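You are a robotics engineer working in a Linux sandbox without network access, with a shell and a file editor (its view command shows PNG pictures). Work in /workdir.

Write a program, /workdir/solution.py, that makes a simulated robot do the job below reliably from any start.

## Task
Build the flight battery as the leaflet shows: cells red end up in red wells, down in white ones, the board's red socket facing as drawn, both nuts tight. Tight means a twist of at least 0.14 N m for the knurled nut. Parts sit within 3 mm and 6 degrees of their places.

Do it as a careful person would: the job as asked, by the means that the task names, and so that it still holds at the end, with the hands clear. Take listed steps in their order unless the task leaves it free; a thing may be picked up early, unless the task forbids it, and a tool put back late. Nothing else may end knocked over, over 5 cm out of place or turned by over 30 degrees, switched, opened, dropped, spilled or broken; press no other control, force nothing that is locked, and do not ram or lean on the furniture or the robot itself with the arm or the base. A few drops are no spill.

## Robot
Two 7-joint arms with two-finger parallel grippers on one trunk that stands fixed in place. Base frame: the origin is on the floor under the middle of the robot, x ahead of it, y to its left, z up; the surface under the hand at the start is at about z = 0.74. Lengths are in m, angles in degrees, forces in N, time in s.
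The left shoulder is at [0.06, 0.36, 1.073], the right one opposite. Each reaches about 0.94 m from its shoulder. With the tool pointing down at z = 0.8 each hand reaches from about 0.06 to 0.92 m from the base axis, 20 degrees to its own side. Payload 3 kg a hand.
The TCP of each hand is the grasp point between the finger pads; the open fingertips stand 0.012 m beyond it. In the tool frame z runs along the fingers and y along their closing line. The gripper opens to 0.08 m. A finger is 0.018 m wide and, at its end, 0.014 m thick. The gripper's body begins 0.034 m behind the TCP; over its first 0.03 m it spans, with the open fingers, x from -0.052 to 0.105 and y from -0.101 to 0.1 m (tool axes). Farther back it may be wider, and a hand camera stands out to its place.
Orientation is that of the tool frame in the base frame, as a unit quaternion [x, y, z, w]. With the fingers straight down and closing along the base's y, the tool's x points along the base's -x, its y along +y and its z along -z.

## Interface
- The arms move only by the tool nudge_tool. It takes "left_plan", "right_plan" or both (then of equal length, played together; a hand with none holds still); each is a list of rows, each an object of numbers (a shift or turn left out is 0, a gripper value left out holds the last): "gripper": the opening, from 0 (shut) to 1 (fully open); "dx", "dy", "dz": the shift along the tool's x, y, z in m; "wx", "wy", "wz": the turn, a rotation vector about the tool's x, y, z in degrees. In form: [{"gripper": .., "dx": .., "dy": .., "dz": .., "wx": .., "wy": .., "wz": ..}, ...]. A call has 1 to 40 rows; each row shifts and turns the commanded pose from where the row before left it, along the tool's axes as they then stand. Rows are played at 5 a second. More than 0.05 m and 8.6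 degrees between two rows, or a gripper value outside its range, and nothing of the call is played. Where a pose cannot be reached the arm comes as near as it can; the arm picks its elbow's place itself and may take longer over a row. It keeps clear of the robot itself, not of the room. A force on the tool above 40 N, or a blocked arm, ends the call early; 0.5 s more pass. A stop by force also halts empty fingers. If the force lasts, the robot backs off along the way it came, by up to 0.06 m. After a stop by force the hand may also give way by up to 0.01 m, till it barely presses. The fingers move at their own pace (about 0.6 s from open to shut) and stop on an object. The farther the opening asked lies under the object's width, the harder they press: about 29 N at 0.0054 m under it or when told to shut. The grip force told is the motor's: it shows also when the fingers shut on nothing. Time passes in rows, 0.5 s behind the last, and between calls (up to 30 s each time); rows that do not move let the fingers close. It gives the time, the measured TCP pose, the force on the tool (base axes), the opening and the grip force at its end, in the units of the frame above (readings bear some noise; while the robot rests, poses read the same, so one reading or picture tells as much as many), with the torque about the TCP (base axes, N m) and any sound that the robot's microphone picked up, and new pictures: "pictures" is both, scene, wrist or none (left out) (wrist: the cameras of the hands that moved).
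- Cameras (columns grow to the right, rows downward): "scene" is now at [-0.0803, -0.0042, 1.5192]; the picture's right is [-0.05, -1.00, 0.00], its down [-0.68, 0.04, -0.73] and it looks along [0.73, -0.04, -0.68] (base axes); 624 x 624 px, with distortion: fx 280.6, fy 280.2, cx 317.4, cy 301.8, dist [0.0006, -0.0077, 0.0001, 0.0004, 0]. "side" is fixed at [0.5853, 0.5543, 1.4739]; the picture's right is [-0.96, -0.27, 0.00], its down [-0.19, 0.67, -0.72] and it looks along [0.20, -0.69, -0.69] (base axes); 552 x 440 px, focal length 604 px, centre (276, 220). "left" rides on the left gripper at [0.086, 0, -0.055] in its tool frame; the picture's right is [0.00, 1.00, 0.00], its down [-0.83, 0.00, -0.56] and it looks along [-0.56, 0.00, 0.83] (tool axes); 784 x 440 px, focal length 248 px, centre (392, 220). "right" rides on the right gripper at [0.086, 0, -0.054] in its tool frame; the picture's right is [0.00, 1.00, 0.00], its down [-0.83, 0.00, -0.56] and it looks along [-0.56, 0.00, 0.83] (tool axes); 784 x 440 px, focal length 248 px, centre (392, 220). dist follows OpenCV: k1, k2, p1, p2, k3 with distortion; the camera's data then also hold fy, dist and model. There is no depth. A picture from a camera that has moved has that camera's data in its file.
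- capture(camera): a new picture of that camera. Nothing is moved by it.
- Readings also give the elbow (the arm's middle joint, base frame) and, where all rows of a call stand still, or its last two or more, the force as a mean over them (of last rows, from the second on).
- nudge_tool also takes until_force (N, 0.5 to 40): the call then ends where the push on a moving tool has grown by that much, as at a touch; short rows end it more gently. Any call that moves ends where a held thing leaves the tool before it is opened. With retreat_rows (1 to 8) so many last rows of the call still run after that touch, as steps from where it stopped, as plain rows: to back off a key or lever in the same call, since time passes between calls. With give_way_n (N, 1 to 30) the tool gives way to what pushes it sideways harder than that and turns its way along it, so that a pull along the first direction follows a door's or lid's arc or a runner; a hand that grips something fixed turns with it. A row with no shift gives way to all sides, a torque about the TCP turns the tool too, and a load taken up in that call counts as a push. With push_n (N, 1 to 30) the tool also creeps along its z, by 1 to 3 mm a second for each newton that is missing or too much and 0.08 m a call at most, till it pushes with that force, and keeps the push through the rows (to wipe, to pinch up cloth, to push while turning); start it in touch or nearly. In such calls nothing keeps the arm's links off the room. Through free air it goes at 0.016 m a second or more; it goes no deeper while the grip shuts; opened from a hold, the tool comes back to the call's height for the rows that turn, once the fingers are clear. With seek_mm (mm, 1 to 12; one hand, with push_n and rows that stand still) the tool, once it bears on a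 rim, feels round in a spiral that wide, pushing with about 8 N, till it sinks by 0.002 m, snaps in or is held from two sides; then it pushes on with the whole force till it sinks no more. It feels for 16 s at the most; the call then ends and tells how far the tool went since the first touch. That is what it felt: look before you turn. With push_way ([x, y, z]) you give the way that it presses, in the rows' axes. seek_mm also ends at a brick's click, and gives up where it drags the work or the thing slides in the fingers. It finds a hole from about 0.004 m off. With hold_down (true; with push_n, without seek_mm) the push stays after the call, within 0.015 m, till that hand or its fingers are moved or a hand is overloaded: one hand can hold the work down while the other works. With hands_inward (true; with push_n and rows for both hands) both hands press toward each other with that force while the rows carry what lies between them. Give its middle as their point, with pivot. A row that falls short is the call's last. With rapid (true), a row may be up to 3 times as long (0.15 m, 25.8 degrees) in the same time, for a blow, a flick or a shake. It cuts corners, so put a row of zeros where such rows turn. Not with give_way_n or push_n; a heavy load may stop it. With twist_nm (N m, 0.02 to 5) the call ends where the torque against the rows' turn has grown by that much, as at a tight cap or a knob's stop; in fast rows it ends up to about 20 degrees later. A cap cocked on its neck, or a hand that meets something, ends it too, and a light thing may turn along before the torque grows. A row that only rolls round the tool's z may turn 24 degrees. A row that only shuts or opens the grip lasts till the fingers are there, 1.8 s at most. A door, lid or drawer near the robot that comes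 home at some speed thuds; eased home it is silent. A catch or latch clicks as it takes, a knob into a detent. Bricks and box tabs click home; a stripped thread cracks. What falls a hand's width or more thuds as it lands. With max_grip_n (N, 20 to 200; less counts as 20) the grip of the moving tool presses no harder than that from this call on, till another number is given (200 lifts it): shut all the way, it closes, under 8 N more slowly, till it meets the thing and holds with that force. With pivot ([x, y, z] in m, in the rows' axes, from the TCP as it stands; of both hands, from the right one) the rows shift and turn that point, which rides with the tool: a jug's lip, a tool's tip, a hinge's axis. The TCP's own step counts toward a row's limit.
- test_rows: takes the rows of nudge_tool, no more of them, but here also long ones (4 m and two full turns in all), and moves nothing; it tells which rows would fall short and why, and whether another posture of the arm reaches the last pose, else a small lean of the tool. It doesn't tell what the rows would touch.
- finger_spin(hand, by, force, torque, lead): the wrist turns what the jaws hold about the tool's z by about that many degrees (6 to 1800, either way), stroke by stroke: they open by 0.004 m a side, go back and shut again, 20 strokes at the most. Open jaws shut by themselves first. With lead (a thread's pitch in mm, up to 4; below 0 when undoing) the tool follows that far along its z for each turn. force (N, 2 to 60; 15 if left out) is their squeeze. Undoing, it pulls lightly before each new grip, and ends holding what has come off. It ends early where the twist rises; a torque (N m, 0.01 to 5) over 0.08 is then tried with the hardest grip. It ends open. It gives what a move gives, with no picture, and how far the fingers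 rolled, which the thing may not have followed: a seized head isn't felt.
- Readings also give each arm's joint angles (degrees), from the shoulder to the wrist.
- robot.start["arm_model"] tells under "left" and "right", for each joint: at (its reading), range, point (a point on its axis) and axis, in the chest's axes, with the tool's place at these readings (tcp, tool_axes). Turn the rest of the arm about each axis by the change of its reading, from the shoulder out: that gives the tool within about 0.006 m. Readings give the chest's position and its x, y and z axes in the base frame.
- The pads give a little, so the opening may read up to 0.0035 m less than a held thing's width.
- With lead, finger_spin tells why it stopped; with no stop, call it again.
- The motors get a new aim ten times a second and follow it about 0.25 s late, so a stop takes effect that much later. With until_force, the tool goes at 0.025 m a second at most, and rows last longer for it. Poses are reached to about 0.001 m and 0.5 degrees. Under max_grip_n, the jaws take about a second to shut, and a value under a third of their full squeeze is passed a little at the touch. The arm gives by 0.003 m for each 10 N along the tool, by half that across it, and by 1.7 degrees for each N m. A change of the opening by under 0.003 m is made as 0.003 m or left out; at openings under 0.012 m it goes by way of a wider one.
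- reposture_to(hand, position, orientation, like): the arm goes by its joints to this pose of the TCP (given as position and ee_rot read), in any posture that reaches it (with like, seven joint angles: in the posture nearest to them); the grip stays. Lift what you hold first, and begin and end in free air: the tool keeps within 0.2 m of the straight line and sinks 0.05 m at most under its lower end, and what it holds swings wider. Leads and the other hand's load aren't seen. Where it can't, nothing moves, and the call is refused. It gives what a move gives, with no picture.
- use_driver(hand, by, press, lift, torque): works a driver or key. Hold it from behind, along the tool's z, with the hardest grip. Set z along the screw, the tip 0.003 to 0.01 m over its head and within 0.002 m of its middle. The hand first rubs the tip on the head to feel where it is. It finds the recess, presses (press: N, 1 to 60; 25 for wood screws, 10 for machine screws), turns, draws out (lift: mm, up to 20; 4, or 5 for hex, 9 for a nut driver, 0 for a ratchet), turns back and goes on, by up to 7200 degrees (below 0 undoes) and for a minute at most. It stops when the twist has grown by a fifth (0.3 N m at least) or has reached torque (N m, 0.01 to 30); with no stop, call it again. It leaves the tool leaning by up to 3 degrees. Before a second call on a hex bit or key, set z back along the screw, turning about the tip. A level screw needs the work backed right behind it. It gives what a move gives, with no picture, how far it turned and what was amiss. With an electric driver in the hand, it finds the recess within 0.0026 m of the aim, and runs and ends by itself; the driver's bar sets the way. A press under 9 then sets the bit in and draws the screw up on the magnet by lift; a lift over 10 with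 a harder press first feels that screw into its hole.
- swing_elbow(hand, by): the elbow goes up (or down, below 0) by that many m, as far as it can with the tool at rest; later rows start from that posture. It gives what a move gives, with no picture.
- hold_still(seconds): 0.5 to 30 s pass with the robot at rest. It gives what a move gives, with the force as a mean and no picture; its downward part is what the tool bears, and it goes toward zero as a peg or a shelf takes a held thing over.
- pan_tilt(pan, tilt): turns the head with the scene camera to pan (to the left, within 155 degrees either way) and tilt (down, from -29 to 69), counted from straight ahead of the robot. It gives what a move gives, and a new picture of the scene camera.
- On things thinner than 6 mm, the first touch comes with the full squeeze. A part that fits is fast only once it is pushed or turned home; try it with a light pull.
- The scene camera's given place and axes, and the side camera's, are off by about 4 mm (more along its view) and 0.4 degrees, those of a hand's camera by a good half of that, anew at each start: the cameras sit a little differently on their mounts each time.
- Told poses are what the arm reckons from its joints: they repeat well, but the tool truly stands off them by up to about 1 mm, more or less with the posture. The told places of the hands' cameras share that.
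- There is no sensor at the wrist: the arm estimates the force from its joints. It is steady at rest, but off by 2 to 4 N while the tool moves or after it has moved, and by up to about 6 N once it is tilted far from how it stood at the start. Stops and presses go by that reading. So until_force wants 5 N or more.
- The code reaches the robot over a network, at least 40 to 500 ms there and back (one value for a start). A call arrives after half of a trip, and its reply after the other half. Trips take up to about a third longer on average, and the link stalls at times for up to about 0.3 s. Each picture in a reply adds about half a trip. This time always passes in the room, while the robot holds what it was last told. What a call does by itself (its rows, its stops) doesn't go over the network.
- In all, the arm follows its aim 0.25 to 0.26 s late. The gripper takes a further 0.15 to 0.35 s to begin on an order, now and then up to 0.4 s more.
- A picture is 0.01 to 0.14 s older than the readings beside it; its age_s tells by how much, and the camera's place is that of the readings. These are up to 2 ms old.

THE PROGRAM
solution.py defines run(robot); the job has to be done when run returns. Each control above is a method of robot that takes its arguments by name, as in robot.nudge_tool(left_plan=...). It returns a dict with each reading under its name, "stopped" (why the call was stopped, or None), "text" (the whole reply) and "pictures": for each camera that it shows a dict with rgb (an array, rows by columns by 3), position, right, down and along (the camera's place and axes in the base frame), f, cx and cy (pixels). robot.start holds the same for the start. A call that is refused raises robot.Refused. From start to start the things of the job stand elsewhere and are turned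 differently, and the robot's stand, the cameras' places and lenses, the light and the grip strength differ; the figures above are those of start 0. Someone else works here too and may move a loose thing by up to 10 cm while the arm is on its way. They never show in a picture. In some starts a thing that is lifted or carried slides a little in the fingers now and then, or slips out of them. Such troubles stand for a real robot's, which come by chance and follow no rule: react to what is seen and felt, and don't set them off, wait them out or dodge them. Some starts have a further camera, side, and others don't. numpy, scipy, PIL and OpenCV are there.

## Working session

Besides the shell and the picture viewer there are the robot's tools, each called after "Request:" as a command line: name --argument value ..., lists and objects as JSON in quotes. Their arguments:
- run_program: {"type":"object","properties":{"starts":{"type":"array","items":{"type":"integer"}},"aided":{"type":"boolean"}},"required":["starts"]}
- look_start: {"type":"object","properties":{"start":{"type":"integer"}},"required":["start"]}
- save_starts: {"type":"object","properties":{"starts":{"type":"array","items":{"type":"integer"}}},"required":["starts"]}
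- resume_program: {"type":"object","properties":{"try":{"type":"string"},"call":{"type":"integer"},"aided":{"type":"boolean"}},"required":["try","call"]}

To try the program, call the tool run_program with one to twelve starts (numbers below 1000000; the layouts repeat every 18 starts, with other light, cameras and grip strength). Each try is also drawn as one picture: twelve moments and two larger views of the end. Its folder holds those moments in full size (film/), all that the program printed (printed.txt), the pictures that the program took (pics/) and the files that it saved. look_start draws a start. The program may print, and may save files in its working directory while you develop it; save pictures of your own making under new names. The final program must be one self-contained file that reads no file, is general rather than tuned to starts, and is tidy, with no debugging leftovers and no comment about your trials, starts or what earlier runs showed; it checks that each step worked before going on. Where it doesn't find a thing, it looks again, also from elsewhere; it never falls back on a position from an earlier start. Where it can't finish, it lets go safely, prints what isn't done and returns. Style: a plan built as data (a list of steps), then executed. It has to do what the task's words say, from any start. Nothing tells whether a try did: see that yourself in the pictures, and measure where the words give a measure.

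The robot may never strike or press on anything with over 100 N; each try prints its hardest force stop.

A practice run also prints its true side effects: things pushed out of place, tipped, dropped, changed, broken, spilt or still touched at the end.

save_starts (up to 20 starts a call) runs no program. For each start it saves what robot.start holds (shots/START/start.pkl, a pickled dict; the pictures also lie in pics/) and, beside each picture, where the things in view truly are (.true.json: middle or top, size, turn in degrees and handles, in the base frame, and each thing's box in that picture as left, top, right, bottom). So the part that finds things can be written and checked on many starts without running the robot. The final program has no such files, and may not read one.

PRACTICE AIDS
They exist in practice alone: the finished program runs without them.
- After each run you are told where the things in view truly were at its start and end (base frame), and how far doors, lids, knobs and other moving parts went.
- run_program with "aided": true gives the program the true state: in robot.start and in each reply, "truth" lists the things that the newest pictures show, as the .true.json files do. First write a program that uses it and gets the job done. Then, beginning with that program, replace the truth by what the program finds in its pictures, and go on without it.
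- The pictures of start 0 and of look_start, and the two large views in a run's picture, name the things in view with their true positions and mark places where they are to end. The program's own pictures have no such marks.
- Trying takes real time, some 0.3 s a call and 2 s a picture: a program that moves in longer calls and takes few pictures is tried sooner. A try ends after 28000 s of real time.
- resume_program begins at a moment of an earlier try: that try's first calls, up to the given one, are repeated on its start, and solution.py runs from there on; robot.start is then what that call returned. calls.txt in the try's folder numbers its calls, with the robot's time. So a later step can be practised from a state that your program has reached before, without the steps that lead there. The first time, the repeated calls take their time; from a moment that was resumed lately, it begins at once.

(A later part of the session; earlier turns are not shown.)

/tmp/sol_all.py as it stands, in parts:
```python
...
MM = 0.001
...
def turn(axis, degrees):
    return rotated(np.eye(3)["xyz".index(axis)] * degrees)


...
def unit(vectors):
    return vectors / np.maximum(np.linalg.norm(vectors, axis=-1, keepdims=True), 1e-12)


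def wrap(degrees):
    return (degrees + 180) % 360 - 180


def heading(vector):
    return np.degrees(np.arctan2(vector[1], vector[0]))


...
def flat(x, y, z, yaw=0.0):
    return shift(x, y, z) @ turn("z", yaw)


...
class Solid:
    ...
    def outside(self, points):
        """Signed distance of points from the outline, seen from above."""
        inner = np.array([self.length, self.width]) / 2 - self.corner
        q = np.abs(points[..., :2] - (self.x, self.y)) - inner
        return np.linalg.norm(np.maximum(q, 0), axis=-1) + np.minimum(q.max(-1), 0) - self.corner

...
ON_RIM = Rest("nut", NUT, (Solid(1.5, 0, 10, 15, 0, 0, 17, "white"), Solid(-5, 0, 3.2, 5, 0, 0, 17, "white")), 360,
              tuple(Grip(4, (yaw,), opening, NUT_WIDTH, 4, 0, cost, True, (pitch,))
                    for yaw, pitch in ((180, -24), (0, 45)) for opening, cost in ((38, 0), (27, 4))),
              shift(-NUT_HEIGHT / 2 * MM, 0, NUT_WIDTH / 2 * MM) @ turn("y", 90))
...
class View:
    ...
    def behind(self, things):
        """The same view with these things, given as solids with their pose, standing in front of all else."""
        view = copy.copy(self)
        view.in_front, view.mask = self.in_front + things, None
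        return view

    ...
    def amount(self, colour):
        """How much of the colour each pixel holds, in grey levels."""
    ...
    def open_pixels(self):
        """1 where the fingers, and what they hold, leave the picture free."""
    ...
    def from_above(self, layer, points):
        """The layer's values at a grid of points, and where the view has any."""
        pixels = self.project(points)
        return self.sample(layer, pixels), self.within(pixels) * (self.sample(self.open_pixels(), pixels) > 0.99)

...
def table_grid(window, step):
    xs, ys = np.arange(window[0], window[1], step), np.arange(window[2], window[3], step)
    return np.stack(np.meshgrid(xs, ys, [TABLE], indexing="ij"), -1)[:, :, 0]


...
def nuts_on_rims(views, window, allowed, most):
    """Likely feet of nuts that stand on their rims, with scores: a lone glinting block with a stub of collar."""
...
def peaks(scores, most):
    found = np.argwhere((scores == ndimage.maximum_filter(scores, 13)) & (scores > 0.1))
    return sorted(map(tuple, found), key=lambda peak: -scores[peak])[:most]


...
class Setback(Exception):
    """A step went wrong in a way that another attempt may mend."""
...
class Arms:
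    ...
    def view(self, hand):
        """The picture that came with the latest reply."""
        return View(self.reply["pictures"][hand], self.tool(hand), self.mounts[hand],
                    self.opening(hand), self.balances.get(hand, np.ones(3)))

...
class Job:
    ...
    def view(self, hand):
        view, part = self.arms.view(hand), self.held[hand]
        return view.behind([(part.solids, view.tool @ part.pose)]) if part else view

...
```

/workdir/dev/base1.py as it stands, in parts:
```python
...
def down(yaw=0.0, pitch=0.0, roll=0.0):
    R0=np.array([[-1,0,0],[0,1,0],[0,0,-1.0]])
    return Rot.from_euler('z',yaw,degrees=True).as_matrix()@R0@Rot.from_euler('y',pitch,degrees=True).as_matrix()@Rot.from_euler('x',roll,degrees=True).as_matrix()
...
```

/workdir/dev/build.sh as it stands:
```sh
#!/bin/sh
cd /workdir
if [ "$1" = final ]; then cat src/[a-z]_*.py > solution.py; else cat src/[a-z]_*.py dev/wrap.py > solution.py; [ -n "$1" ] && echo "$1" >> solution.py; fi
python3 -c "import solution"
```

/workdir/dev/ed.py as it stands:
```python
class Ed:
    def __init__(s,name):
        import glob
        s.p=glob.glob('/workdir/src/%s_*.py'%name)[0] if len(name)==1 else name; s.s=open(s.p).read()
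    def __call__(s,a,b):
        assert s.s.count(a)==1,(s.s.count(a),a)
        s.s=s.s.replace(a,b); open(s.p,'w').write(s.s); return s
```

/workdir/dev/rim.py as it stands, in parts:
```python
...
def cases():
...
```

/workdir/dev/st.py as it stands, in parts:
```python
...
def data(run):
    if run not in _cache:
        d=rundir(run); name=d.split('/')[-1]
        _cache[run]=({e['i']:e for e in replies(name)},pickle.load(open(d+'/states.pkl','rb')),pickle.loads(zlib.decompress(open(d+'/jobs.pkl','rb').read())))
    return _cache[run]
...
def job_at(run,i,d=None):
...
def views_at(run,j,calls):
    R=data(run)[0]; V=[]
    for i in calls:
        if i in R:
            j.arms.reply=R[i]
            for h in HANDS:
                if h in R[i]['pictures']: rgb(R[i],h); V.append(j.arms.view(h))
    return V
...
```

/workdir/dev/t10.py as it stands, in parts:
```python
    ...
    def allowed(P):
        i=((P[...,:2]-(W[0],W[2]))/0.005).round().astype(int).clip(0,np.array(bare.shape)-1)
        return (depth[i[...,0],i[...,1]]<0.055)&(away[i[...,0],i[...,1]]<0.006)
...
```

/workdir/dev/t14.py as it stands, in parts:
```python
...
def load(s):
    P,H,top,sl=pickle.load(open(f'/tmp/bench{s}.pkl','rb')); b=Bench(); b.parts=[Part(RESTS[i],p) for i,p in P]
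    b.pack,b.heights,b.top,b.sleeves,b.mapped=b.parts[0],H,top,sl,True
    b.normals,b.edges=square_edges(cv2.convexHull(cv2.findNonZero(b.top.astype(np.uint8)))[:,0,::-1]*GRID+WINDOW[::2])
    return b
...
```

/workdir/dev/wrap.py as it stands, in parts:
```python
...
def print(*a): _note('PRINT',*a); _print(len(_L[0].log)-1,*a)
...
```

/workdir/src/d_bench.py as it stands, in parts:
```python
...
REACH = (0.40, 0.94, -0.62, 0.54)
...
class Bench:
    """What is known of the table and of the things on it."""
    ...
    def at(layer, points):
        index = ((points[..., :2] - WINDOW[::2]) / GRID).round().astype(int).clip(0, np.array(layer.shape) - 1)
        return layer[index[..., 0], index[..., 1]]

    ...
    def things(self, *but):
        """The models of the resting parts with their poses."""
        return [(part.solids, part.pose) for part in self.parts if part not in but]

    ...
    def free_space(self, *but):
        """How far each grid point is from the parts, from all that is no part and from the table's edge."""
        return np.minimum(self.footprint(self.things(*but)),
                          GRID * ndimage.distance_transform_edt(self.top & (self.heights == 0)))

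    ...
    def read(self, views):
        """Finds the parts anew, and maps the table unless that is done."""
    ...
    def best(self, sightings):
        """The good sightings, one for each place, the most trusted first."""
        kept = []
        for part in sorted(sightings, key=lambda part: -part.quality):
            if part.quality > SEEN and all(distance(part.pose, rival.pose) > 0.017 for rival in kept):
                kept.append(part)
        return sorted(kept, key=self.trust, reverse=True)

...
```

Request:
run_program --starts '[0,1,2,5,6,7,11,14]' --aided true

```text
start 0: the program ran to its end; ended at 188 s after 59 calls; force stops 0; side effects: none; picture: runs/033_start0/film.png
truly, at the start (base frame, m): 
truly, at the end (base frame, m): 
59 The flight battery is built.

start 1: the program ran to its end; ended at 219 s after 58 calls; force stops 0; side effects: none; picture: runs/033_start1/film.png
truly, at the start (base frame, m): pack base middle [0.584, -0.148, 0.78], turned -87.0 degrees; flight cell middle [0.592, 0.131, 0.772], turned -107.0 degrees; flight cell middle [0.727, 0.078, 0.776], turned -35.0 degrees; flight cell middle [0.765, 0.123, 0.776], turned 15.0 degrees; flight cell middle [0.769, 0.081, 0.776], turned 65.0 degrees; flight cell middle [0.807, 0.127, 0.776], turned 115.0 degrees; flight cell middle [0.81, 0.085, 0.776], turned 165.0 degrees; cell spacer middle [0.817, -0.363, 0.746], turned -118.0 degrees; contact board middle [0.754, -0.176, 0.748], turned -100.0 degrees; knurled nut middle [0.673, -0.404, 0.746], turned -98.0 degrees; knurled nut middle [0.651, -0.14, 0.746], turned -93.0 degrees; receiver middle [0.72, -0.525, 0.767], turned -90.0 degrees; cell holder middle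 [0.767, 0.102, 0.748], turned -85.0 degrees; card holder middle [0.72, -0.525, 0.747], turned -90.0 degrees
truly, at the end (base frame, m): pack base middle [0.584, -0.148, 0.78], turned -87.0 degrees; flight cell middle [0.592, 0.131, 0.772], turned -107.0 degrees; flight cell middle [0.727, 0.078, 0.776], turned -35.0 degrees; flight cell middle [0.765, 0.123, 0.776], turned 15.0 degrees; flight cell middle [0.769, 0.081, 0.776], turned 65.0 degrees; flight cell middle [0.807, 0.127, 0.776], turned 115.0 degrees; flight cell middle [0.81, 0.085, 0.776], turned 165.0 degrees; cell spacer middle [0.817, -0.363, 0.746], turned -118.0 degrees; contact board middle [0.754, -0.176, 0.748], turned -100.0 degrees; knurled nut middle [0.753, -0.078, 0.75], turned -33.0 degrees; knurled nut middle [0.629, -0.001, 0.746], turned 138.0 degrees; receiver middle [0.72, -0.525, 0.767], turned -90.0 degrees; card holder middle [0.72, -0.525, 0.747], turned -90.0 degrees; timer cover middle [0.725, -0.7, 0.78], turned -90.0 degrees
43 there is no such part that can be taken
48 there is no such part that can be taken
53 there is no such part that can be taken
58 there is no such part that can be taken
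58 The flight battery is built.

start 2: the program ran to its end; ended at 227 s after 63 calls; force stops 0; side effects: none; picture: runs/033_start2/film.png
truly, at the start (base frame, m): pack base middle [0.631, -0.037, 0.78], turned 138.0 degrees; flight cell middle [0.752, 0.135, 0.776], turned -69.0 degrees; flight cell middle [0.767, 0.095, 0.776], turned -19.0 degrees; flight cell middle [0.791, 0.15, 0.776], turned 31.0 degrees; flight cell middle [0.806, 0.111, 0.776], turned 81.0 degrees; flight cell middle [0.83, 0.165, 0.776], turned 131.0 degrees; flight cell middle [0.846, 0.126, 0.776], turned -179.0 degrees; cell spacer middle [0.797, -0.016, 0.746], turned -96.0 degrees; contact board middle [0.737, -0.311, 0.748], turned 10.0 degrees; knurled nut middle [0.631, -0.238, 0.746], turned -96.0 degrees; knurled nut middle [0.579, -0.236, 0.746], turned -33.0 degrees; cell holder middle [0.799, 0.13, 0.748], turned -69.0 degrees; receiver middle [0.72, -0.525, 0.767], turned -90.0 degrees; card holder middle [0.72, -0.525, 0.747], turned -90.0 degrees
truly, at the end (base frame, m): pack base middle [0.631, -0.037, 0.78], turned 138.0 degrees; flight cell middle [0.752, 0.135, 0.776], turned -69.0 degrees; flight cell middle [0.767, 0.095, 0.776], turned -19.0 degrees; flight cell middle [0.791, 0.15, 0.776], turned 31.0 degrees; flight cell middle [0.806, 0.111, 0.776], turned 81.0 degrees; flight cell middle [0.83, 0.165, 0.776], turned 131.0 degrees; flight cell middle [0.846, 0.126, 0.776], turned -179.0 degrees; cell spacer middle [0.797, -0.016, 0.746], turned -96.0 degrees; contact board middle [0.737, -0.311, 0.748], turned 10.0 degrees; knurled nut middle [0.69, 0.045, 0.746], turned 33.0 degrees; knurled nut middle [0.629, 0.09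, 0.746], turned 87.0 degrees; receiver middle [0.72, -0.525, 0.767], turned -90.0 degrees; card holder middle [0.72, -0.525, 0.747], turned -90.0 degrees; timer cover middle [0.725, -0.7, 0.78], turned -90.0 degrees
63 The flight battery is built.

start 5: the program ran to its end; ended at 199 s after 58 calls; force stops 0; side effects: none; picture: runs/033_start5/film.png
truly, at the start (base frame, m): pack base middle [0.814, 0.15, 0.78], turned 12.0 degrees; flight cell middle [0.758, 0.33, 0.776], turned -78.0 degrees; flight cell middle [0.767, 0.289, 0.776], turned -28.0 degrees; flight cell middle [0.799, 0.339, 0.776], turned 22.0 degrees; flight cell middle [0.808, 0.298, 0.776], turned 72.0 degrees; flight cell middle [0.84, 0.348, 0.776], turned 122.0 degrees; flight cell middle [0.849, 0.307, 0.776], turned 172.0 degrees; cell spacer middle [0.606, 0.167, 0.746], turned 178.0 degrees; contact board middle [0.716, -0.091, 0.748], turned -92.0 degrees; knurled nut middle [0.616, -0.022, 0.746], turned -167.0 degrees; knurled nut middle [0.709, -0.002, 0.746], turned 145.0 degrees; receiver middle [0.72, -0.325, 0.767], turned -90.0 degrees; card holder middle [0.72, -0.325, 0.747], turned -90.0 degrees
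truly, at the end (base frame, m): pack base middle [0.814, 0.15, 0.78], turned 12.0 degrees; flight cell middle [0.758, 0.33, 0.776], turned -78.0 degrees; flight cell middle [0.767, 0.289, 0.776], turned -28.0 degrees; flight cell middle [0.799, 0.339, 0.776], turned 22.0 degrees; flight cell middle [0.808, 0.298, 0.776], turned 72.0 degrees; flight cell middle [0.84, 0.348, 0.776], turned 122.0 degrees; flight cell middle [0.849, 0.307, 0.776], turned 172.0 degrees; cell spacer middle [0.606, 0.167, 0.746], turned 178.0 degrees; contact board middle [0.716, -0.091, 0.748], turned -92.0 degrees; knurled nut middle [0.63, -0.045, 0.746], turned -137.0 degrees; knurled nut middle [0.644, 0.031, 0.746], turned 123.0 degrees; timer cover middle [0.725, -0.5, 0.78], turned -90.0 degrees; receiver middle [0.72, -0.325, 0.767], turned -90.0 degrees; card holder middle [0.72, -0.325, 0.747], turned -90.0 degrees; cell holder middle [0.804, 0.318, 0.748], turned -78.0 degrees; lap timer leaflet middle [1.014, -0.5, 0.873], turned -90.0 degrees
58 The flight battery is built.

start 6: the program ran to its end; ended at 209 s after 57 calls; force stops 0; side effects: none; picture: runs/033_start6/film.png
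truly, at the start (base frame, m): 
truly, at the end (base frame, m): pack base middle [0.762, -0.013, 0.78], turned 141.0 degrees; flight cell middle [0.641, 0.226, 0.776], turned -95.0 degrees; flight cell middle [0.637, 0.184, 0.776], turned -46.0 degrees; flight cell middle [0.683, 0.223, 0.776], turned 5.0 degrees; flight cell middle [0.679, 0.181, 0.776], turned 55.0 degrees; flight cell middle [0.725, 0.219, 0.776], turned 105.0 degrees; flight cell middle [0.721, 0.177, 0.776], turned 155.0 degrees; cell spacer middle [0.598, -0.002, 0.746], turned -171.0 degrees; contact board middle [0.817, -0.248, 0.748], turned 90.0 degrees; knurled nut middle [0.66, -0.075, 0.746], turned 2.0 degrees; knurled nut middle [0.674, 0.076, 0.746], turned -37.0 degrees; receiver middle [0.72, -0.425, 0.767], turned -90.0 degrees; timer cover middle [0.725, -0.6, 0.78], turned -90.0 degrees; card holder middle [0.72, -0.425, 0.747], turned -90.0 degrees; cell holder middle [0.681, 0.202, 0.748], turned -95.0 degrees
57 The flight battery is built.

start 7: the program ran to its end; ended at 190 s after 58 calls; force stops 0; side effects: none; picture: runs/033_start7/film.png
truly, at the start (base frame, m): 
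truly, at the end (base frame, m): 
58 The flight battery is built.

start 11: the program ran to its end; ended at 258 s after 73 calls; force stops 0; side effects: none; picture: runs/033_start11/film.png
truly, at the start (base frame, m): 
truly, at the end (base frame, m): 
10 rim: the fingers missed the nut
73 The flight battery is built.

start 14: the program ran to its end; ended at 195 s after 58 calls; force stops 0; side effects: none; picture: runs/033_start14/film.png
truly, at the start (base frame, m): 
truly, at the end (base frame, m): 
58 The flight battery is built.
```

```bash
cd /workdir/dev; for s in 0 1 2 5 6 7 11 14; do echo == $s; grep -E "RIM|survey|grasp|took|guarded|PRINT" ../runs/033_start$s/notes.txt | sed -E 's/(ba|ce|sp|bo)[0-9]~?\([^)]*\) ?//g' | awk '/RIM/{r++} r>=1' | cut -c1-150; done
```

```text
== 0
  13 RIM [764.4 234.3 759.5] top toward 134.34482586463105
  17    guarded r free off [1.1 0.4 0.4] F [0.3, -0.1, 1.4]
  18  took w 18.6 N 29.0
  22 RIM [ 609.8 -142.2  759.5] top toward -58.628434602159246
  29  survey missing [] nu7(604 -129 750 0.85) nu7(774 220 750 0.83)
  31  grasp left nut 7 x 4 w 19.7 tips 4 yaw 180 pitch -24
  33    guarded l free off [-0.4  0.2 -0. ] F [-0.3, 0.0, 0.5]
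  34  took w 18.9 N 28.9
  36    guarded l stop off [-0.1 -0.6 15.5] F [-0.5, 0.9, 1.0]
  44  survey missing [] nu6(646 -15 740 1.00) nu7(604 -128 750 0.85)
  46  grasp right nut 7 x 4 w 19.7 tips 4 yaw 180 pitch -24
  48    guarded r free off [ 0.3 -0.8 -0.6] F [0.6, 0.3, 1.1]
  49  took w 18.9 N 29.4
  51    guarded r stop off [ 0.2 -0.2 17.9] F [0.5, 0.6, 1.2]
  59  survey missing [] nu6(646 -16 740 1.00) nu6(674 -75 740 1.00)
  59 PRINT The flight battery is built.
== 1
  13 RIM [632.1 -42.2 759.5] top toward 128.4353727946443
  16    guarded r free off [ 1.  -0.7  1. ] F [1.2, -0.3, -0.2]
  17  took w 19.2 N 25.4
  21 RIM [748.4 -87.2 759.5] top toward -121.16415595342914
  27  survey missing [] nu7(642 -55 750 0.80) nu7(785 56 750 0.56)
  29  grasp right nut 7 x 4 w 19.7 tips 4 yaw 0 pitch 45
  31    guarded r free off [0.4 0.6 0.1] F [3.0, -1.6, -1.5]
  32  took w 19.2 N 26.1
  34    guarded r stop off [-0.1  0.4 16.8] F [2.4, 0.9, -1.8]
  43  survey missing [] nu6(628 -0 740 1.00) nu7(786 56 750 0.56)
  43 PRINT there is no such part that can be taken
  48  survey missing [] nu6(627 -0 740 1.00) nu7(786 56 750 0.59)
  48 PRINT there is no such part that can be taken
  53  survey missing [] nu6(628 -0 740 1.00) nu7(784 56 750 0.64)
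  53 PRINT there is no such part that can be taken
  58  survey missing [] nu6(631 -2 740 1.00) nu7(786 56 750 0.61)
  58 PRINT there is no such part that can be taken
  58 PRINT The flight battery is built.
== 2
  14 RIM [618.8 171.7 759.5] top toward -151.53557696463855
  17    guarded r free off [-0.1  0.  -1. ] F [0.6, -1.5, 3.4]
  18  took w 18.4 N 40.8
  22 RIM [ 749.  -145.9  759.5] top toward -112.22187659101269
  28  survey missing [] nu7(633 177 750 0.74) nu7(723 138 750 0.55)
  30  grasp left nut 7 x 4 w 19.7 tips 4 yaw 180 pitch -24
  32    guarded l free off [-0.2 -0.  -0.7] F [0.2, 0.0, -0.9]
  33  took w 18.8 N 41.1
  35    guarded l stop off [ 0.3 -0.5 27.6] F [0.1, 1.4, 0.6]
  46  survey missing [] nu6(690 43 740 1.00) nu7(750 -129 750 0.65)
  48  grasp right nut 7 x 4 w 19.7 tips 4 yaw 180 pitch -24
  50    guarded r free off [0.3 0.5 0.3] F [0.3, -1.0, 1.4]
  51  took w 18.6 N 41.1
  54    guarded r stop off [ 0.   1.2 15.3] F [-1.6, -4.6, 3.6]
  63  survey missing [] nu6(690 44 740 1.00) nu6(629 89 740 1.00)
  63 PRINT The flight battery is built.
== 5
  14 RIM [582.9 -90.3 759.5] top toward -69.90954689815578
  17    guarded r free off [ 0.3 -0.1 -1.1] F [1.2, 1.0, -1.3]
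  18  took w 18.7 N 44.2
  22 RIM [636.5  25.1 759.5] top toward -165.2600444779946
  28  survey missing [] nu7(651 26 750 0.94) nu7(576 -75 750 0.83)
  30  grasp right nut 7 x 4 w 19.7 tips 4 yaw 180 pitch -24
  32    guarded r free off [ 0.5 -0.8 -0.5] F [0.2, 0.3, -0.5]
  33  took w 18.7 N 43.9
  35    guarded r stop off [ 0.4  0.6 15.8] F [-2.2, 1.3, 0.1]
  43  survey missing [] nu6(629 -44 740 1.00) nu7(651 26 750 0.94)
  45  grasp right nut 7 x 4 w 19.7 tips 4 yaw 180 pitch -24
  47    guarded r free off [ 0.2 -0.1 -0.4] F [-1.1, 0.4, -2.3]
  48  took w 18.7 N 43.9
  50    guarded r stop off [ 0.3  0.9 16.3] F [-1.3, 0.7, -0.4]
  58  survey missing [] nu6(630 -47 740 1.00) nu6(644 29 740 1.00)
  58 PRINT The flight battery is built.
== 6
  13 RIM [ 627.8 -115.7  759.5] top toward 161.9516220384843
  16    guarded r free off [ 1.5 -0.7  0.3] F [1.8, -0.6, 1.8]
  17  took w 18.3 N 36.6
  21 RIM [705.5 -91.6 759.5] top toward 166.5156025708635
  27  survey missing [] nu7(644 -121 750 0.94) nu7(720 -99 750 0.83)
  29  grasp right nut 7 x 4 w 19.7 tips 4 yaw 180 pitch -24
  31    guarded r free off [-0.1  0.  -0.8] F [0.2, -0.4, 1.6]
  32  took w 18.9 N 37.1
  34    guarded r stop off [-0.4  0.4 15.8] F [0.2, -2.4, 2.8]
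  42  survey missing [] nu6(672 76 740 1.00) nu7(720 -98 750 0.83)
  44  grasp right nut 7 x 4 w 19.7 tips 4 yaw 180 pitch -24
  46    guarded r free off [ 0.8 -0.4 -0.1] F [0.0, -0.4, 1.4]
  47  took w 18.9 N 37.1
  49    guarded r stop off [ 1.4  0.2 14.7] F [-1.8, -1.4, 2.1]
  57  survey missing [] nu6(672 76 740 1.00) nu6(660 -74 740 1.00)
  57 PRINT The flight battery is built.
== 7
  13 RIM [ 684.5 -115.9  759.5] top toward -175.80562118797206
  16    guarded r free off [-0.2  0.6 -0.4] F [-0.6, -3.0, -1.9]
  17  took w 18.9 N 37.5
  21 RIM [648.4 -93.3 759.5] top toward 139.0740743071339
  27  survey missing [] nu7(659 -105 750 0.94) nu7(701 -115 750 0.75)
  29  grasp right nut 7 x 4 w 19.7 tips 4 yaw 180 pitch -24
  31    guarded r free off [-0.6 -0.9  0.4] F [1.3, 1.1, 2.9]
  32  took w 18.9 N 37.9
  34    guarded r stop off [-0.2 -0.5 15.3] F [3.0, 0.5, 3.6]
  42  survey missing [] nu6(630 -0 740 1.00) nu7(659 -105 750 0.94)
  44  grasp right nut 7 x 4 w 19.7 tips 4 yaw 0 pitch 45
  46    guarded r free off [ 0.1  0.4 -0.4] F [0.3, 0.3, 0.8]
  47  took w 18.9 N 37.9
  49    guarded r stop off [ 0.1 -0.5 16.3] F [2.3, -1.0, 3.4]
  58  survey missing [] nu6(629 0 740 1.00) nu6(629 -76 740 0.95)
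  58 PRINT The flight battery is built.
== 11
  26 RIM [627.9   7.  759.5] top toward 0.9450756138363374
  30    guarded l free off [-1.1  0.8 -0.1] F [1.3, 0.3, -0.2]
  31  took w 19.1 N 35.9
  35 RIM [633.2 -92.5 759.5] top toward 141.52396748483784
  42  survey missing [] nu7(642 -102 750 0.93) nu7(612 4 750 0.84)
  44  grasp left nut 7 x 4 w 19.7 tips 4 yaw 180 pitch -24
  46    guarded l free off [-0.4  0.6  0.8] F [1.4, -1.7, -0.4]
  47  took w 18.7 N 35.8
  49    guarded l stop off [ 0.2  0.2 17.2] F [1.7, 2.2, 1.4]
  57  survey missing [] nu6(629 -45 740 1.00) nu7(612 3 750 0.84)
  59  grasp left nut 7 x 4 w 19.7 tips 4 yaw 180 pitch -24
  61    guarded l free off [-0.7 -0.2  0.2] F [-0.4, -0.1, 2.4]
  62  took w 18.7 N 36.2
  64    guarded l stop off [-0.6 -0.8 15.2] F [2.5, 0.8, 0.1]
  73  survey missing [] nu6(629 -44 740 1.00) nu6(629 -1 740 1.00)
  73 PRINT The flight battery is built.
== 14
  13 RIM [ 639.5 -213.1  759.5] top toward -170.68205925755746
  16    guarded r free off [-0.  -1.4  0.2] F [-1.7, 1.3, 0.8]
  17  took w 18.9 N 29.7
  21 RIM [ 677.9 -147.1  759.5] top toward -78.98531194154873
  27  survey missing [] nu7(670 -133 750 0.91) nu7(655 -213 750 0.87)
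  29  grasp right nut 7 x 4 w 19.7 tips 4 yaw 180 pitch -24
  31    guarded r free off [ 0.6 -0.8 -0.8] F [-0.3, 1.2, 0.4]
  32  took w 18.9 N 30.1
  34    guarded r stop off [-0.7 -0.4 18. ] F [-2.3, 2.5, 0.1]
  42  survey missing [] nu6(628 75 740 1.00) nu7(655 -213 750 0.87)
  44  grasp right nut 7 x 4 w 19.7 tips 4 yaw 180 pitch -24
  46    guarded r free off [-0.9 -0.4 -0.3] F [-1.3, 2.2, -0.1]
  47  took w 18.9 N 30.1
  50    guarded r stop off [ 0.4  0.2 34. ] F [0.9, 3.5, 1.5]
  58  survey missing [] nu6(627 76 740 1.00) nu6(674 31 740 1.00)
  58 PRINT The flight battery is built.
```

```bash
cd /workdir/dev; cat > rim2.py <<'E'
from rim import *
import rim,re
def cases2():
    yield from rim.cases()
    for d in sorted(glob.glob('/workdir/runs/033*'),key=lambda d:int(d.split('start')[-1])):
        run=d.split('/')[-1]; N=open(d+'/notes.txt').read().split('\n'); R=data(run)[0]
        L=[l for l in N if ' RIM ' in l][-2:]; a=int(L[-1].split()[0]); b=[int(l.split()[0]) for l in N if ' survey ' in l and int(l.split()[0])>a][0]
        j=job_at(run,b); V=views_at(run,j,[i for i in range(a+1,b+1) if i in R and len(R[i]['pictures'])==2]); nuts=[]
        for l in L:
            p=np.array(l.split('[')[1].split(']')[0].split(),float)[:2]/1000; y=float(l.split()[-1]); nuts.append((p-0.009*turn('z',y)[:2,0],y,90,0))
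        j.bench.parts=[p for p in j.bench.parts if p.name!='nut']
        yield run,j,V,nuts
if __name__=='__main__':
    out=[]
    points=table_grid(REACH,MM)
    for run,j,V,nuts in cases2():
        b=j.bench; free=b.free_space(); masked=[v.behind(b.things()) for v in V]
        for v in masked: v.open_pixels(); v.layers={}; v.rgb=v.rgb.astype(np.uint8)
        out.append((run,masked,nuts,free))
    pickle.dump(out,open('/tmp/rims.pkl','wb')); print(len(out))
E
python3 rim2.py; grep -h -A1 "guarded r stop off \[ 0.4  0.2 34" ../runs/033_start14/notes.txt; python3 - <<'E'
import pickle
for r,i in (('033_start14',50),('033_start2',35)):
    L=pickle.load(open(f'/workdir/runs/{r}/log.pkl','rb')); print(L[i]['stopped'],L[i]['text'][:600]); print(L[i-1]['right_contact_force'],L[i-1]['left_contact_force'],L[i-1]['right_position'],L[i]['right_position'],L[i-1]['left_position'],L[i]['left_position'])
E
```

```text
23
  50    guarded r stop off [ 0.4  0.2 34. ] F [0.9, 3.5, 1.5]
  58  survey missing [] ba0(624 -46 740 0.91) ce1(748 75 777 0.78) ce1~(704 156 776 0.77) ce2(677 124 777 0.73) ce1~(716 103 777 0.72) ce1(736 134 777 0.72) ce2(771 109 777 0.61) sp4(820 -207 740 0.82) bo5(823 -54 740 0.84) nu6(627 76 740 1.00) nu6(674 31 740 1.00)
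stopped in row 4 (right hand): the force on the tool changed by as much as was asked; the commanded pose now lies on the row's line, as far along as the tool got t: 167.5
left_position: [0.64, 0.46, 1.0699]
left_ee_rot: [-0.003, 1.0, 0.001, -0.001]
left_contact_force: [-0.5, -0.4, -0.5]
left_wrist_torque: [-0.09, 0.01, 0.0]
left_gripper_width: 0.0801
left_grasp_force: 0.1
left_joint angles: [-8.7, 7.1, -1.0, 109.7, 0.0, 63.2, -9.5]
left_elbow: [0.1789, 0.38, 1.3761]
right_position: [0.6774, 0.0261, 0.774]
right_ee_rot: [0.462, 0.8, 0.189, -0.332]
right_contact_force: [0.9, 3.5, 1.5]
right_wrist_torque: [-0.13, 0.02, 0.09]
right_gripper_width: 0.0189
right_grasp_force: 29.8
right_joint angles: [9.6, 64.1, 20.0, 70.2, 30.4, 60.1, 61.6]
right_elbow: [0.36
[0.4, 2.8, -0.3] [-0.5, -0.2, -0.4] [0.677, 0.0259, 0.7799] [0.6774, 0.0261, 0.774] [0.64, 0.46, 1.0699] [0.64, 0.46, 1.0699]
stopped in row 5 (left hand): the force on the tool changed by as much as was asked; the commanded pose now lies on the row's line, as far along as the tool got t: 115.0
left_position: [0.6869, 0.0448, 0.7676]
left_ee_rot: [0.927, 0.001, 0.375, 0.008]
left_contact_force: [0.1, 1.4, 0.6]
left_wrist_torque: [-0.11, -0.07, -0.27]
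left_gripper_width: 0.0188
left_grasp_force: 40.6
left_joint angles: [35.8, 49.4, -12.9, 95.3, -108.0, 11.0, -44.5]
left_elbow: [0.3079, 0.204, 1.2171]
right_position: [0.6395, -0.4602, 1.0699]
right_ee_rot: [0.0, 1.0, 0.002, -0.003]
right_contact_force: [-0.8, -1.1, 0.6]
right_wrist_torque: [0.13, -0.14, -0.14]
right_gripper_width: 0.0798
right_grasp_force: 0.1
right_joint angles: [-0.8, 7.3, -9.4, 109.5, 1.5, 63.6, -10.8]
righ
[0.2, -1.2, 0.6] [0.4, 2.1, -1.1] [0.6396, -0.4602, 1.0697] [0.6395, -0.4602, 1.0699] [0.6866, 0.0453, 0.779] [0.6869, 0.0448, 0.7676]
```

```bash
cd /workdir/dev; cat > t56.py <<'E'
from st import *
import time
C=pickle.load(open('/tmp/rims.pkl','rb'))
def glint(view):
    white = view.rgb.min(2).astype(np.float32)
    return ((white / (cv2.medianBlur(white.astype(np.uint8), 51) + np.float32(1)) - 1) / 0.3).clip(-0.5, 1)
around=np.mgrid[-17:18, -17:18].transpose(1, 2, 0)
K={}
for yaw in range(0,360,10):
    away = np.min([solid.outside(around @ turn("z", yaw)[:2, :2]) for solid in ON_RIM.top], 0)
    inside = (0.5 - away).clip(0, 1); beside = (away < 6) * (1 - inside)
    K[yaw]=(inside / inside.sum() - beside / beside.sum()).astype(np.float32)
ring = (np.abs(np.linalg.norm(around, axis=2) - 16) < 1).astype(np.uint8)
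points=table_grid(REACH,MM); top=points+(0,0,17*MM)
VAR={'old':(8,0),'a':(4,20),'b':(4,50),'c':(8,30),'d':(2,40)}
res={k:[] for k in VAR}
for run,V,nuts,free in C:
    vals,known=zip(*(v.from_above(glint(v),top) for v in V)); vals=np.array(vals,np.float32); known=np.array(known,np.float32)
    dirs=np.array([unit(v.eye[:3,3]-top) for v in V],np.float32); ok=Bench.at(free>0,points)
    for n in sorted({6,len(V)}):
      w0=known[:n]*dirs[:n,...,2]**8; b0=(vals[:n]*w0).sum(0)/w0.sum(0).clip(1e-9)
      alone = 1 - cv2.dilate(cv2.blur(b0, (7, 7)), ring).clip(0)
      for k,(p,q) in VAR.items():
        S={}
        for yaw in range(0,180,10):
            w=known[:n]*dirs[:n,...,2]**p*np.exp(-q*(dirs[:n]@turn('z',yaw)[:3,0].astype(np.float32))**2)
            br=(vals[:n]*w).sum(0)/w.sum(0).clip(1e-20)
            for y in (yaw,yaw+180): S[y]=cv2.filter2D(br,-1,K[y])
        S=np.array([S[y] for y in range(0,360,10)]); best,which=S.max(0),S.argmax(0)
        F=[(points[pk][:2],which[pk]*10,best[pk]*alone[pk]) for pk in peaks(best*ok,8)]
        true=[max([(s,wrap(y-t[1])) for p_,y,s in F if np.linalg.norm(p_-t[0])<0.009]+[(0,0)]) for t in nuts]
        false=max([s for p_,y,s in F if min(np.linalg.norm(p_-t[0]) for t in nuts)>0.012]+[0])
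        res[k].append((run,n,true,false))
    print(run,' | '.join(k+' '+' '.join('%.2f/%d'%t for t in res[k][-1][2])+' f%.2f'%res[k][-1][3] for k in VAR),flush=True)
for k,r in res.items():
    for sel in (6,12):
        T=[(t,x[3]) for x in r if x[1]==sel for t in x[2]]
        print(k,sel,len(T),'found',sum(t[0]>0.12 for t,f in T),'top',sum(t[0]>max(f,0.12) for t,f in T),'dir ok',sum(t[0]>max(f,0.12) and abs(t[1])<22 for t,f in T))
E
timeout 570 python3 t56.py
```

```text
032_start0 old 0.82/5 0.68/-4 f0.47 | a 0.89/-4 0.85/-4 f0.50 | b 0.90/-4 0.90/-4 f0.58 | c 0.91/-4 0.88/-4 f0.52 | d 0.89/-4 0.89/-4 f0.57
032_start1 old 0.72/-1 0.78/4 f0.20 | a 0.95/-11 0.88/14 f0.56 | b 1.03/-1 0.96/14 f0.69 | c 1.01/-11 1.00/4 f0.60 | d 0.99/-11 0.92/14 f0.69
032_start2 old 0.32/-1 0.67/-4 f0.23 | a 0.59/-11 0.84/145 f0.33 | b 0.62/148 0.90/135 f0.57 | c 0.62/-11 0.90/135 f0.35 | d 0.62/148 0.88/135 f0.56
032_start4 old 0.66/0 0.00/0 f0.06 | a 0.73/0 0.00/0 f0.37 | b 0.73/0 0.00/0 f0.46 | c 0.73/0 0.00/0 f0.40 | d 0.73/0 0.00/0 f0.46
032_start5 old 0.70/6 0.85/0 f0.03 | a 0.89/6 1.09/0 f0.04 | b 0.91/-123 1.18/0 f0.30 | c 0.91/6 1.15/0 f0.04 | d 0.90/-123 1.16/0 f0.30
032_start6 old 0.49/-13 0.70/3 f0.04 | a 0.76/146 0.77/3 f0.05 | b 0.89/156 0.82/3 f0.50 | c 0.82/146 0.82/3 f0.05 | d 0.85/146 0.79/3 f0.23
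032_start7 old 0.66/6 0.66/11 f0.15 | a 0.86/-13 0.81/1 f0.33 | b 0.98/-3 0.81/-8 f0.55 | c 0.94/-3 0.86/1 f0.38 | d 0.95/-3 0.80/1 f0.51
032_start9 old 0.67/5 f0.48 | a 0.83/5 f0.55 | b 0.91/-4 f0.74 | c 0.92/-4 f0.62 | d 0.86/5 f0.74
032_start11 old 0.78/-1 0.74/-2 f0.06 | a 0.78/-1 0.95/-2 f0.08 | b 0.85/128 0.96/-2 f0.09 | c 0.86/128 0.96/-2 f0.09 | d 0.80/128 0.95/-2 f0.09
032_start13 old 0.00/0 0.62/0 f0.16 | a 0.86/-5 0.94/-10 f0.41 | b 0.92/-15 1.07/0 f0.61 | c 0.90/-5 0.99/-10 f0.44 | d 0.91/-15 1.03/0 f0.60
032_start14 old 0.64/0 0.92/1 f0.36 | a 0.95/0 1.04/1 f0.45 | b 0.98/-9 1.10/1 f0.73 | c 0.99/0 1.06/1 f0.47 | d 0.97/-9 1.09/1 f0.72
032_start16 old 0.83/4 0.00/0 f0.10 | a 0.93/4 0.73/-9 f0.07 | b 0.96/4 0.83/-9 f0.15 | c 0.95/4 0.77/-9 f0.07 | d 0.94/4 0.81/-9 f0.15
93a old 0.76/6 f0.55 | a 1.00/-4 f0.69 | b 1.11/-4 f0.74 | c 1.08/6 f0.71 | d 1.07/-4 f0.73
93b old 0.32/-4 0.35/-2 f0.17 | a 0.39/-4 0.39/-2 f0.22 | b 0.42/-4 0.43/-2 f0.49 | c 0.42/-4 0.43/-2 f0.23 | d 0.41/-4 0.40/-2 f0.48
103 old 0.59/-12 f0.03 | a 0.82/168 f0.01 | b 0.97/168 f0.15 | c 0.86/168 f0.02 | d 0.95/168 f0.14
033_start0 old 0.77/-4 0.79/-1 f0.04 | a 0.80/-14 0.90/-11 f0.14 | b 0.82/-14 0.92/-11 f0.17 | c 0.85/-4 0.91/-11 f0.16 | d 0.82/-14 0.92/-11 f0.16
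033_start1 old 0.70/1 0.00/0 f0.24 | a 0.83/-8 0.72/-8 f0.24 | b 0.90/-8 0.80/1 f0.25 | c 0.84/-8 0.73/-8 f0.04 | d 0.89/-8 0.80/1 f0.29
033_start2 old 0.58/1 0.00/0 f0.23 | a 0.67/1 0.58/2 f0.25 | b 0.69/-8 0.64/2 f0.09 | c 0.70/151 0.63/2 f0.09 | d 0.68/-8 0.62/2 f0.08
033_start5 old 0.76/0 0.98/-4 f0.23 | a 0.97/0 1.12/-4 f0.07 | b 0.97/0 1.17/-4 f0.22 | c 0.97/0 1.17/-4 f0.08 | d 0.97/0 1.15/-4 f0.20
033_start6 old 0.98/-1 0.76/-6 f0.06 | a 1.11/-1 0.93/-6 f0.07 | b 1.18/-1 0.98/-6 f0.35 | c 1.18/-1 0.98/-6 f0.08 | d 1.15/-1 0.97/-6 f0.06
033_start7 old 0.60/-4 0.99/0 f0.16 | a 0.75/-114 1.10/0 f0.30 | b 0.84/-114 1.13/10 f0.26 | c 0.83/-14 1.18/0 f0.25 | d 0.82/-114 1.11/110 f0.25
033_start11 old 0.79/0 0.96/-1 f0.04 | a 0.83/0 1.05/-1 f0.06 | b 0.85/0 1.06/-1 f0.07 | c 0.85/0 1.09/-1 f0.07 | d 0.84/0 1.04/-1 f0.07
033_start14 old 0.84/0 0.92/-1 f0.42 | a 0.96/-9 0.97/-1 f0.46 | b 1.00/-139 0.98/-1 f0.10 | c 1.05/0 0.98/-1 f0.04 | d 0.99/-139 0.97/-1 f0.10
old 6 43 found 36 top 36 dir ok 36
old 12 25 found 22 top 22 dir ok 22
a 6 43 found 42 top 41 dir ok 36
a 12 25 found 24 top 24 dir ok 22
b 6 43 found 42 top 39 dir ok 31
b 12 25 found 24 top 22 dir ok 17
c 6 43 found 42 top 41 dir ok 36
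c 12 25 found 24 top 24 dir ok 21
d 6 43 found 42 top 41 dir ok 32
d 12 25 found 24 top 22 dir ok 17
```

```bash
cd /workdir/dev; python3 - <<'E'
s=open('t56.py').read()
s=s.replace("VAR={'old':(8,0),'a':(4,20),'b':(4,50),'c':(8,30),'d':(2,40)}","VAR={'a':(8,30,0,0.5),'b':(8,30,0,0.65),'c':(8,10,0,0),'d':(8,30,0.1,0),'e':(12,15,0,0),'f':(8,15,0,0.4)}")
s=s.replace("for k,(p,q) in VAR","for k,(p,q,c,mix) in VAR").replace("np.exp(-q*(dirs[:n]@turn('z',yaw)[:3,0].astype(np.float32))**2)","(c+np.exp(-q*(dirs[:n]@turn('z',yaw)[:3,0].astype(np.float32))**2))").replace(".clip(1e-20)",".clip(1e-20)*(1-mix)+mix*b0")
open('t57.py','w').write(s)
E
timeout 570 python3 t57.py | tail -35 | cut -c1-170
```

```text
032_start0 a 0.86/5 0.77/-4 f0.46 | b 0.85/5 0.74/-4 f0.45 | c 0.89/-4 0.78/-4 f0.46 | d 0.89/-4 0.79/5 f0.45 | e 0.91/5 0.81/5 f0.42 | f 0.86/-4 0.76/-4 f0.45
032_start1 a 0.86/-1 0.89/4 f0.19 | b 0.82/-1 0.85/4 f0.19 | c 0.89/-11 0.92/4 f0.19 | d 0.93/-1 0.94/4 f0.12 | e 0.95/-11 1.00/4 f0.20 | f 0.84/-1 0.88/4 f0.19
032_start2 a 0.47/-11 0.77/135 f0.27 | b 0.42/-11 0.74/135 f0.26 | c 0.54/138 0.83/-14 f0.28 | d 0.52/138 0.84/-14 f0.32 | e 0.57/138 0.88/-14 f0.31 | f 0.47/-11 0.78/-14
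032_start4 a 0.70/0 0.00/0 f0.06 | b 0.69/0 0.00/0 f0.06 | c 0.72/0 0.00/0 f0.06 | d 0.72/0 0.00/0 f0.06 | e 0.73/0 0.00/0 f0.12 | f 0.70/0 0.00/0 f0.06
032_start5 a 0.81/6 1.00/0 f0.04 | b 0.78/6 0.95/0 f0.03 | c 0.89/16 1.04/0 f0.04 | d 0.86/16 1.08/0 f0.04 | e 0.93/6 1.10/0 f0.04 | f 0.82/6 0.99/0 f0.04
032_start6 a 0.63/-23 0.76/3 f0.05 | b 0.58/-23 0.74/3 f0.04 | c 0.67/146 0.78/3 f0.05 | d 0.72/146 0.80/3 f0.05 | e 0.74/146 0.82/3 f0.05 | f 0.62/146 0.76/3 f0.05
032_start7 a 0.79/-3 0.76/1 f0.15 | b 0.75/-3 0.73/1 f0.15 | c 0.80/-3 0.82/1 f0.15 | d 0.85/-3 0.76/11 f0.16 | e 0.87/-3 0.88/1 f0.16 | f 0.77/-3 0.77/1 f0.14
032_start9 a 0.78/-4 f0.54 | b 0.75/-4 f0.52 | c 0.81/5 f0.55 | d 0.75/5 f0.59 | e 0.90/-4 f0.63 | f 0.77/5 f0.53
032_start11 a 0.79/128 0.85/-2 f0.07 | b 0.78/-1 0.82/-2 f0.07 | c 0.80/-1 0.92/-2 f0.08 | d 0.82/128 0.91/7 f0.07 | e 0.84/128 0.95/-2 f0.08 | f 0.79/-1 0.86/-2 f0.07
032_start13 a 0.53/-5 0.80/0 f0.18 | b 0.42/-5 0.75/0 f0.18 | c 0.67/-5 0.86/-10 f0.20 | d 0.60/-5 0.89/-10 f0.20 | e 0.75/-5 0.93/-10 f0.20 | f 0.54/-5 0.79/-10 f0.19
032_start14 a 0.79/0 0.99/1 f0.41 | b 0.74/0 0.97/1 f0.39 | c 0.88/0 1.00/1 f0.45 | d 0.87/-9 1.03/1 f0.45 | e 0.95/0 1.02/1 f0.46 | f 0.80/0 0.98/1 f0.41
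032_start16 a 0.89/4 0.55/-9 f0.10 | b 0.87/4 0.48/-9 f0.10 | c 0.93/4 0.65/-9 f0.11 | d 0.93/4 0.61/-9 f0.10 | e 0.95/4 0.70/-9 f0.11 | f 0.89/4 0.55/-9 f0.10
93a a 0.92/-4 f0.53 | b 0.87/-4 f0.56 | c 0.97/-4 f0.63 | d 1.01/6 f0.51 | e 1.06/6 f0.53 | f 0.91/-4 f0.57
93b a 0.37/-4 0.39/-2 f0.18 | b 0.35/-4 0.39/-2 f0.21 | c 0.39/-4 0.40/-2 f0.21 | d 0.40/-4 0.41/-2 f0.23 | e 0.41/6 0.42/-2 f0.20 | f 0.37/-4 0.39/-2 f0.18
103 a 0.69/58 f0.02 | b 0.65/58 f0.02 | c 0.70/58 f0.01 | d 0.76/58 f0.01 | e 0.76/58 f0.02 | f 0.67/58 f0.01
033_start0 a 0.81/-4 0.85/-1 f0.04 | b 0.80/-4 0.83/-1 f0.04 | c 0.83/-4 0.88/-11 f0.04 | d 0.83/-4 0.89/-11 f0.06 | e 0.86/-4 0.89/-1 f0.05 | f 0.81/-4 0.85/-1 f0.04
033_start1 a 0.77/1 0.49/-8 f0.03 | b 0.75/1 0.43/141 f0.24 | c 0.79/1 0.55/151 f0.04 | d 0.80/1 0.56/151 f0.04 | e 0.81/1 0.58/151 f0.04 | f 0.76/1 0.49/151 f0.03
033_start2 a 0.64/1 0.53/2 f0.24 | b 0.62/1 0.51/2 f0.23 | c 0.66/1 0.58/2 f0.25 | d 0.68/1 0.56/12 f0.08 | e 0.70/1 0.63/2 f0.08 | f 0.64/1 0.54/2 f0.24
033_start5 a 0.87/0 1.07/-4 f0.26 | b 0.83/0 1.04/-4 f0.24 | c 0.95/0 1.11/-4 f0.07 | d 0.91/9 1.14/-4 f0.07 | e 0.96/0 1.16/-4 f0.07 | f 0.88/0 1.07/-4 f0.06
033_start6 a 1.08/-1 0.87/-6 f0.07 | b 1.05/-1 0.84/-6 f0.06 | c 1.11/-1 0.92/-6 f0.07 | d 1.15/-1 0.92/-6 f0.08 | e 1.17/-1 0.98/-6 f0.08 | f 1.08/-1 0.87/-6 f0.07
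033_start7 a 0.70/-14 1.08/0 f0.18 | b 0.66/-14 1.05/0 f0.17 | c 0.76/-4 1.13/0 f0.18 | d 0.75/-14 1.15/0 f0.19 | e 0.86/-4 1.20/0 f0.18 | f 0.71/-4 1.09/0 f0.17
033_start11 a 0.82/0 1.03/-1 f0.05 | b 0.81/0 1.01/-1 f0.04 | c 0.83/0 1.07/-1 f0.06 | d 0.84/0 1.07/-1 f0.05 | e 0.85/0 1.11/-1 f0.06 | f 0.82/0 1.03/-1 f0.04
033_start14 a 0.95/0 0.95/-1 f0.45 | b 0.91/0 0.94/-1 f0.43 | c 1.00/0 0.98/-1 f0.46 | d 1.01/0 0.98/-1 f0.49 | e 1.06/0 0.99/-1 f0.51 | f 0.95/0 0.96/-1 f0.44
a 6 43 found 42 top 41 dir ok 38
a 12 25 found 24 top 24 dir ok 21
b 6 43 found 42 top 41 dir ok 36
b 12 25 found 24 top 24 dir ok 22
c 6 43 found 42 top 41 dir ok 36
c 12 25 found 24 top 24 dir ok 22
d 6 43 found 41 top 41 dir ok 35
d 12 25 found 24 top 24 dir ok 21
e 6 43 found 41 top 41 dir ok 36
e 12 25 found 24 top 24 dir ok 21
f 6 43 found 42 top 41 dir ok 36
f 12 25 found 24 top 24 dir ok 23
```

```bash
cd /workdir/dev; python3 - <<'E'
from ed import Ed
c=Ed('c')
c('''def mean_from_above(views, layer_of, points, steep=False):
    """The mean of the views' layers at a grid of points; if steep, mostly of those that look straight down."""
    values, weights = zip(*(view.from_above(layer_of(view), points) for view in views))
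    if steep:
        weights = [known * unit(view.eye[:3, 3] - points)[..., 2] ** 8 for view, known in zip(views, weights)]
    return (np.sum(np.multiply(values, weights), 0) / np.sum(weights, 0).clip(1e-9)).astype(np.float32)
''','''def weighted_mean(values, weights):
    return (np.sum(np.multiply(values, weights), 0) / np.sum(weights, 0).clip(1e-12)).astype(np.float32)


def mean_from_above(views, layer_of, points):
    """The mean of the views' layers at a grid of points."""
    return weighted_mean(*zip(*(view.from_above(layer_of(view), points) for view in views)))
''')
a=c.s.index('def nuts_on_rims'); b=c.s.index('def peaks')
c(c.s[a:b],'''def nuts_on_rims(views, window, allowed, most):
    """Likely feet of nuts that stand on their rims, with scores: a lone glinting block with a stub of collar.

    The steep views tell best which way a nut faces. Where it doesn't glint in them, those square to its axis do.
    """
    def glint(view):
        white = view.amount("white")
        return ((white / (cv2.medianBlur(white.astype(np.uint8), 51) + np.float32(1)) - 1) / 0.3).clip(-0.5, 1)

    points, yaws = table_grid(window, MM), range(0, 360, 10)
    top = points + (0, 0, ON_RIM.top[0].high * MM)
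    values, known = map(np.float32, zip(*(view.from_above(glint(view), top) for view in views)))
    rays = np.float32([unit(view.eye[:3, 3] - top) for view in views])
    steep = known * rays[..., 2] ** 8
    bright, around, scores = weighted_mean(values, steep), np.mgrid[-17:18, -17:18].transpose(1, 2, 0), []
    for yaw in yaws:
        away = np.min([solid.outside(around @ turn("z", yaw)[:2, :2]) for solid in ON_RIM.top], 0)
        inside = (0.5 - away).clip(0, 1)
        beside = (away < 6) * (1 - inside)
        square = weighted_mean(values, steep * np.exp(-30 * (rays @ np.float32(turn("z", yaw)[:3, 0])) ** 2))
        scores.append(np.max([cv2.filter2D(layer, -1, inside / inside.sum() - beside / beside.sum())
                              for layer in (bright, 0.45 * square)], 0))
    ring = (np.abs(np.linalg.norm(around, axis=2) - 16) < 1).astype(np.uint8)
    alone = 1 - cv2.dilate(cv2.blur(bright, (7, 7)), ring).clip(0)
    best, which = np.max(scores, 0), np.argmax(scores, 0)
    return [(flat(*points[peak], yaws[which[peak]]), best[peak] * alone[peak])
            for peak in peaks(best * allowed(points), most)]


''')
g=Ed('g')
g('''                return grasp
        raise Setback("there is no such part that can be taken")''','''                return grasp
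        self.bench.tried += [part.pose for part in parts]
        raise Setback("there is no such part that can be taken")''')
Ed('d')("self.tried = []         # the tool's poses at the grasps of the present step","self.tried = []         # the poses at which parts were to be grasped in the present step")
E
./build.sh; cat > t58.py <<'E'
from st import *
import time
C=pickle.load(open('/tmp/rims.pkl','rb')); n=ok=0
for run,V,nuts,free in C:
    for v in V: v.rgb=v.rgb.astype(np.float32)
    t0=time.time(); F=nuts_on_rims(V[:6],REACH,functools.partial(Bench.at,free>0),8)
    true=[max([(s,wrap(heading(f[:3,0])-t[1])) for f,s in F if np.linalg.norm(f[:2,3]-t[0])<0.009]+[(0,0)]) for t in nuts]
    false=max([(s,tuple((f[:2,3]*1000).round())) for f,s in F if min(np.linalg.norm(f[:2,3]-t[0]) for t in nuts)>0.012]+[(0,(0,0))])
    print(run,'%.0fs'%(time.time()-t0),' '.join('%.2f/%d'%t for t in true),'f%.2f %d %d'%(false[0],*false[1]),flush=True)
    for v in V: v.rgb=None; v.layers={}
E
timeout 570 python3 t58.py
```

```text
032_start0 3s 0.85/5 0.66/-4 f0.20 822 -255
032_start1 3s 0.68/-1 0.74/4 f0.30 784 62
032_start2 3s 0.00/0 0.67/-14 f0.23 731 137
032_start4 3s 0.62/0 0.00/0 f0.03 874 -371
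032_start5 3s 0.67/16 0.79/0 f0.20 737 329
032_start6 3s 0.54/-13 0.63/3 f0.05 857 354
032_start7 3s 0.59/6 0.78/11 f0.11 618 -322
032_start9 3s 0.00/0 f0.57 723 -89
032_start11 3s 0.75/-1 0.70/-2 f0.23 766 218
032_start13 3s 0.42/-5 0.66/0 f0.24 662 228
032_start14 3s 0.64/0 1.04/1 f0.03 932 -372
032_start16 3s 0.89/-5 0.00/0 f0.38 454 -99
93a 3s 0.83/6 f0.56 654 -261
93b 3s 0.28/-4 0.36/-2 f0.18 767 178
103 3s 0.59/-12 f0.03 908 -322
033_start0 3s 0.77/-4 0.79/-1 f0.04 757 354
033_start1 3s 0.70/1 0.00/0 f0.24 785 62
033_start2 3s 0.58/1 0.00/0 f0.23 729 138
033_start5 3s 0.76/0 0.98/-4 f0.23 737 329
033_start6 3s 0.98/-1 0.76/-6 f0.06 876 354
033_start7 3s 0.60/-4 0.99/0 f0.16 617 -322
033_start11 3s 0.79/0 0.96/-1 f0.04 932 -131
033_start14 3s 0.84/0 0.92/-1 f0.42 657 124
```

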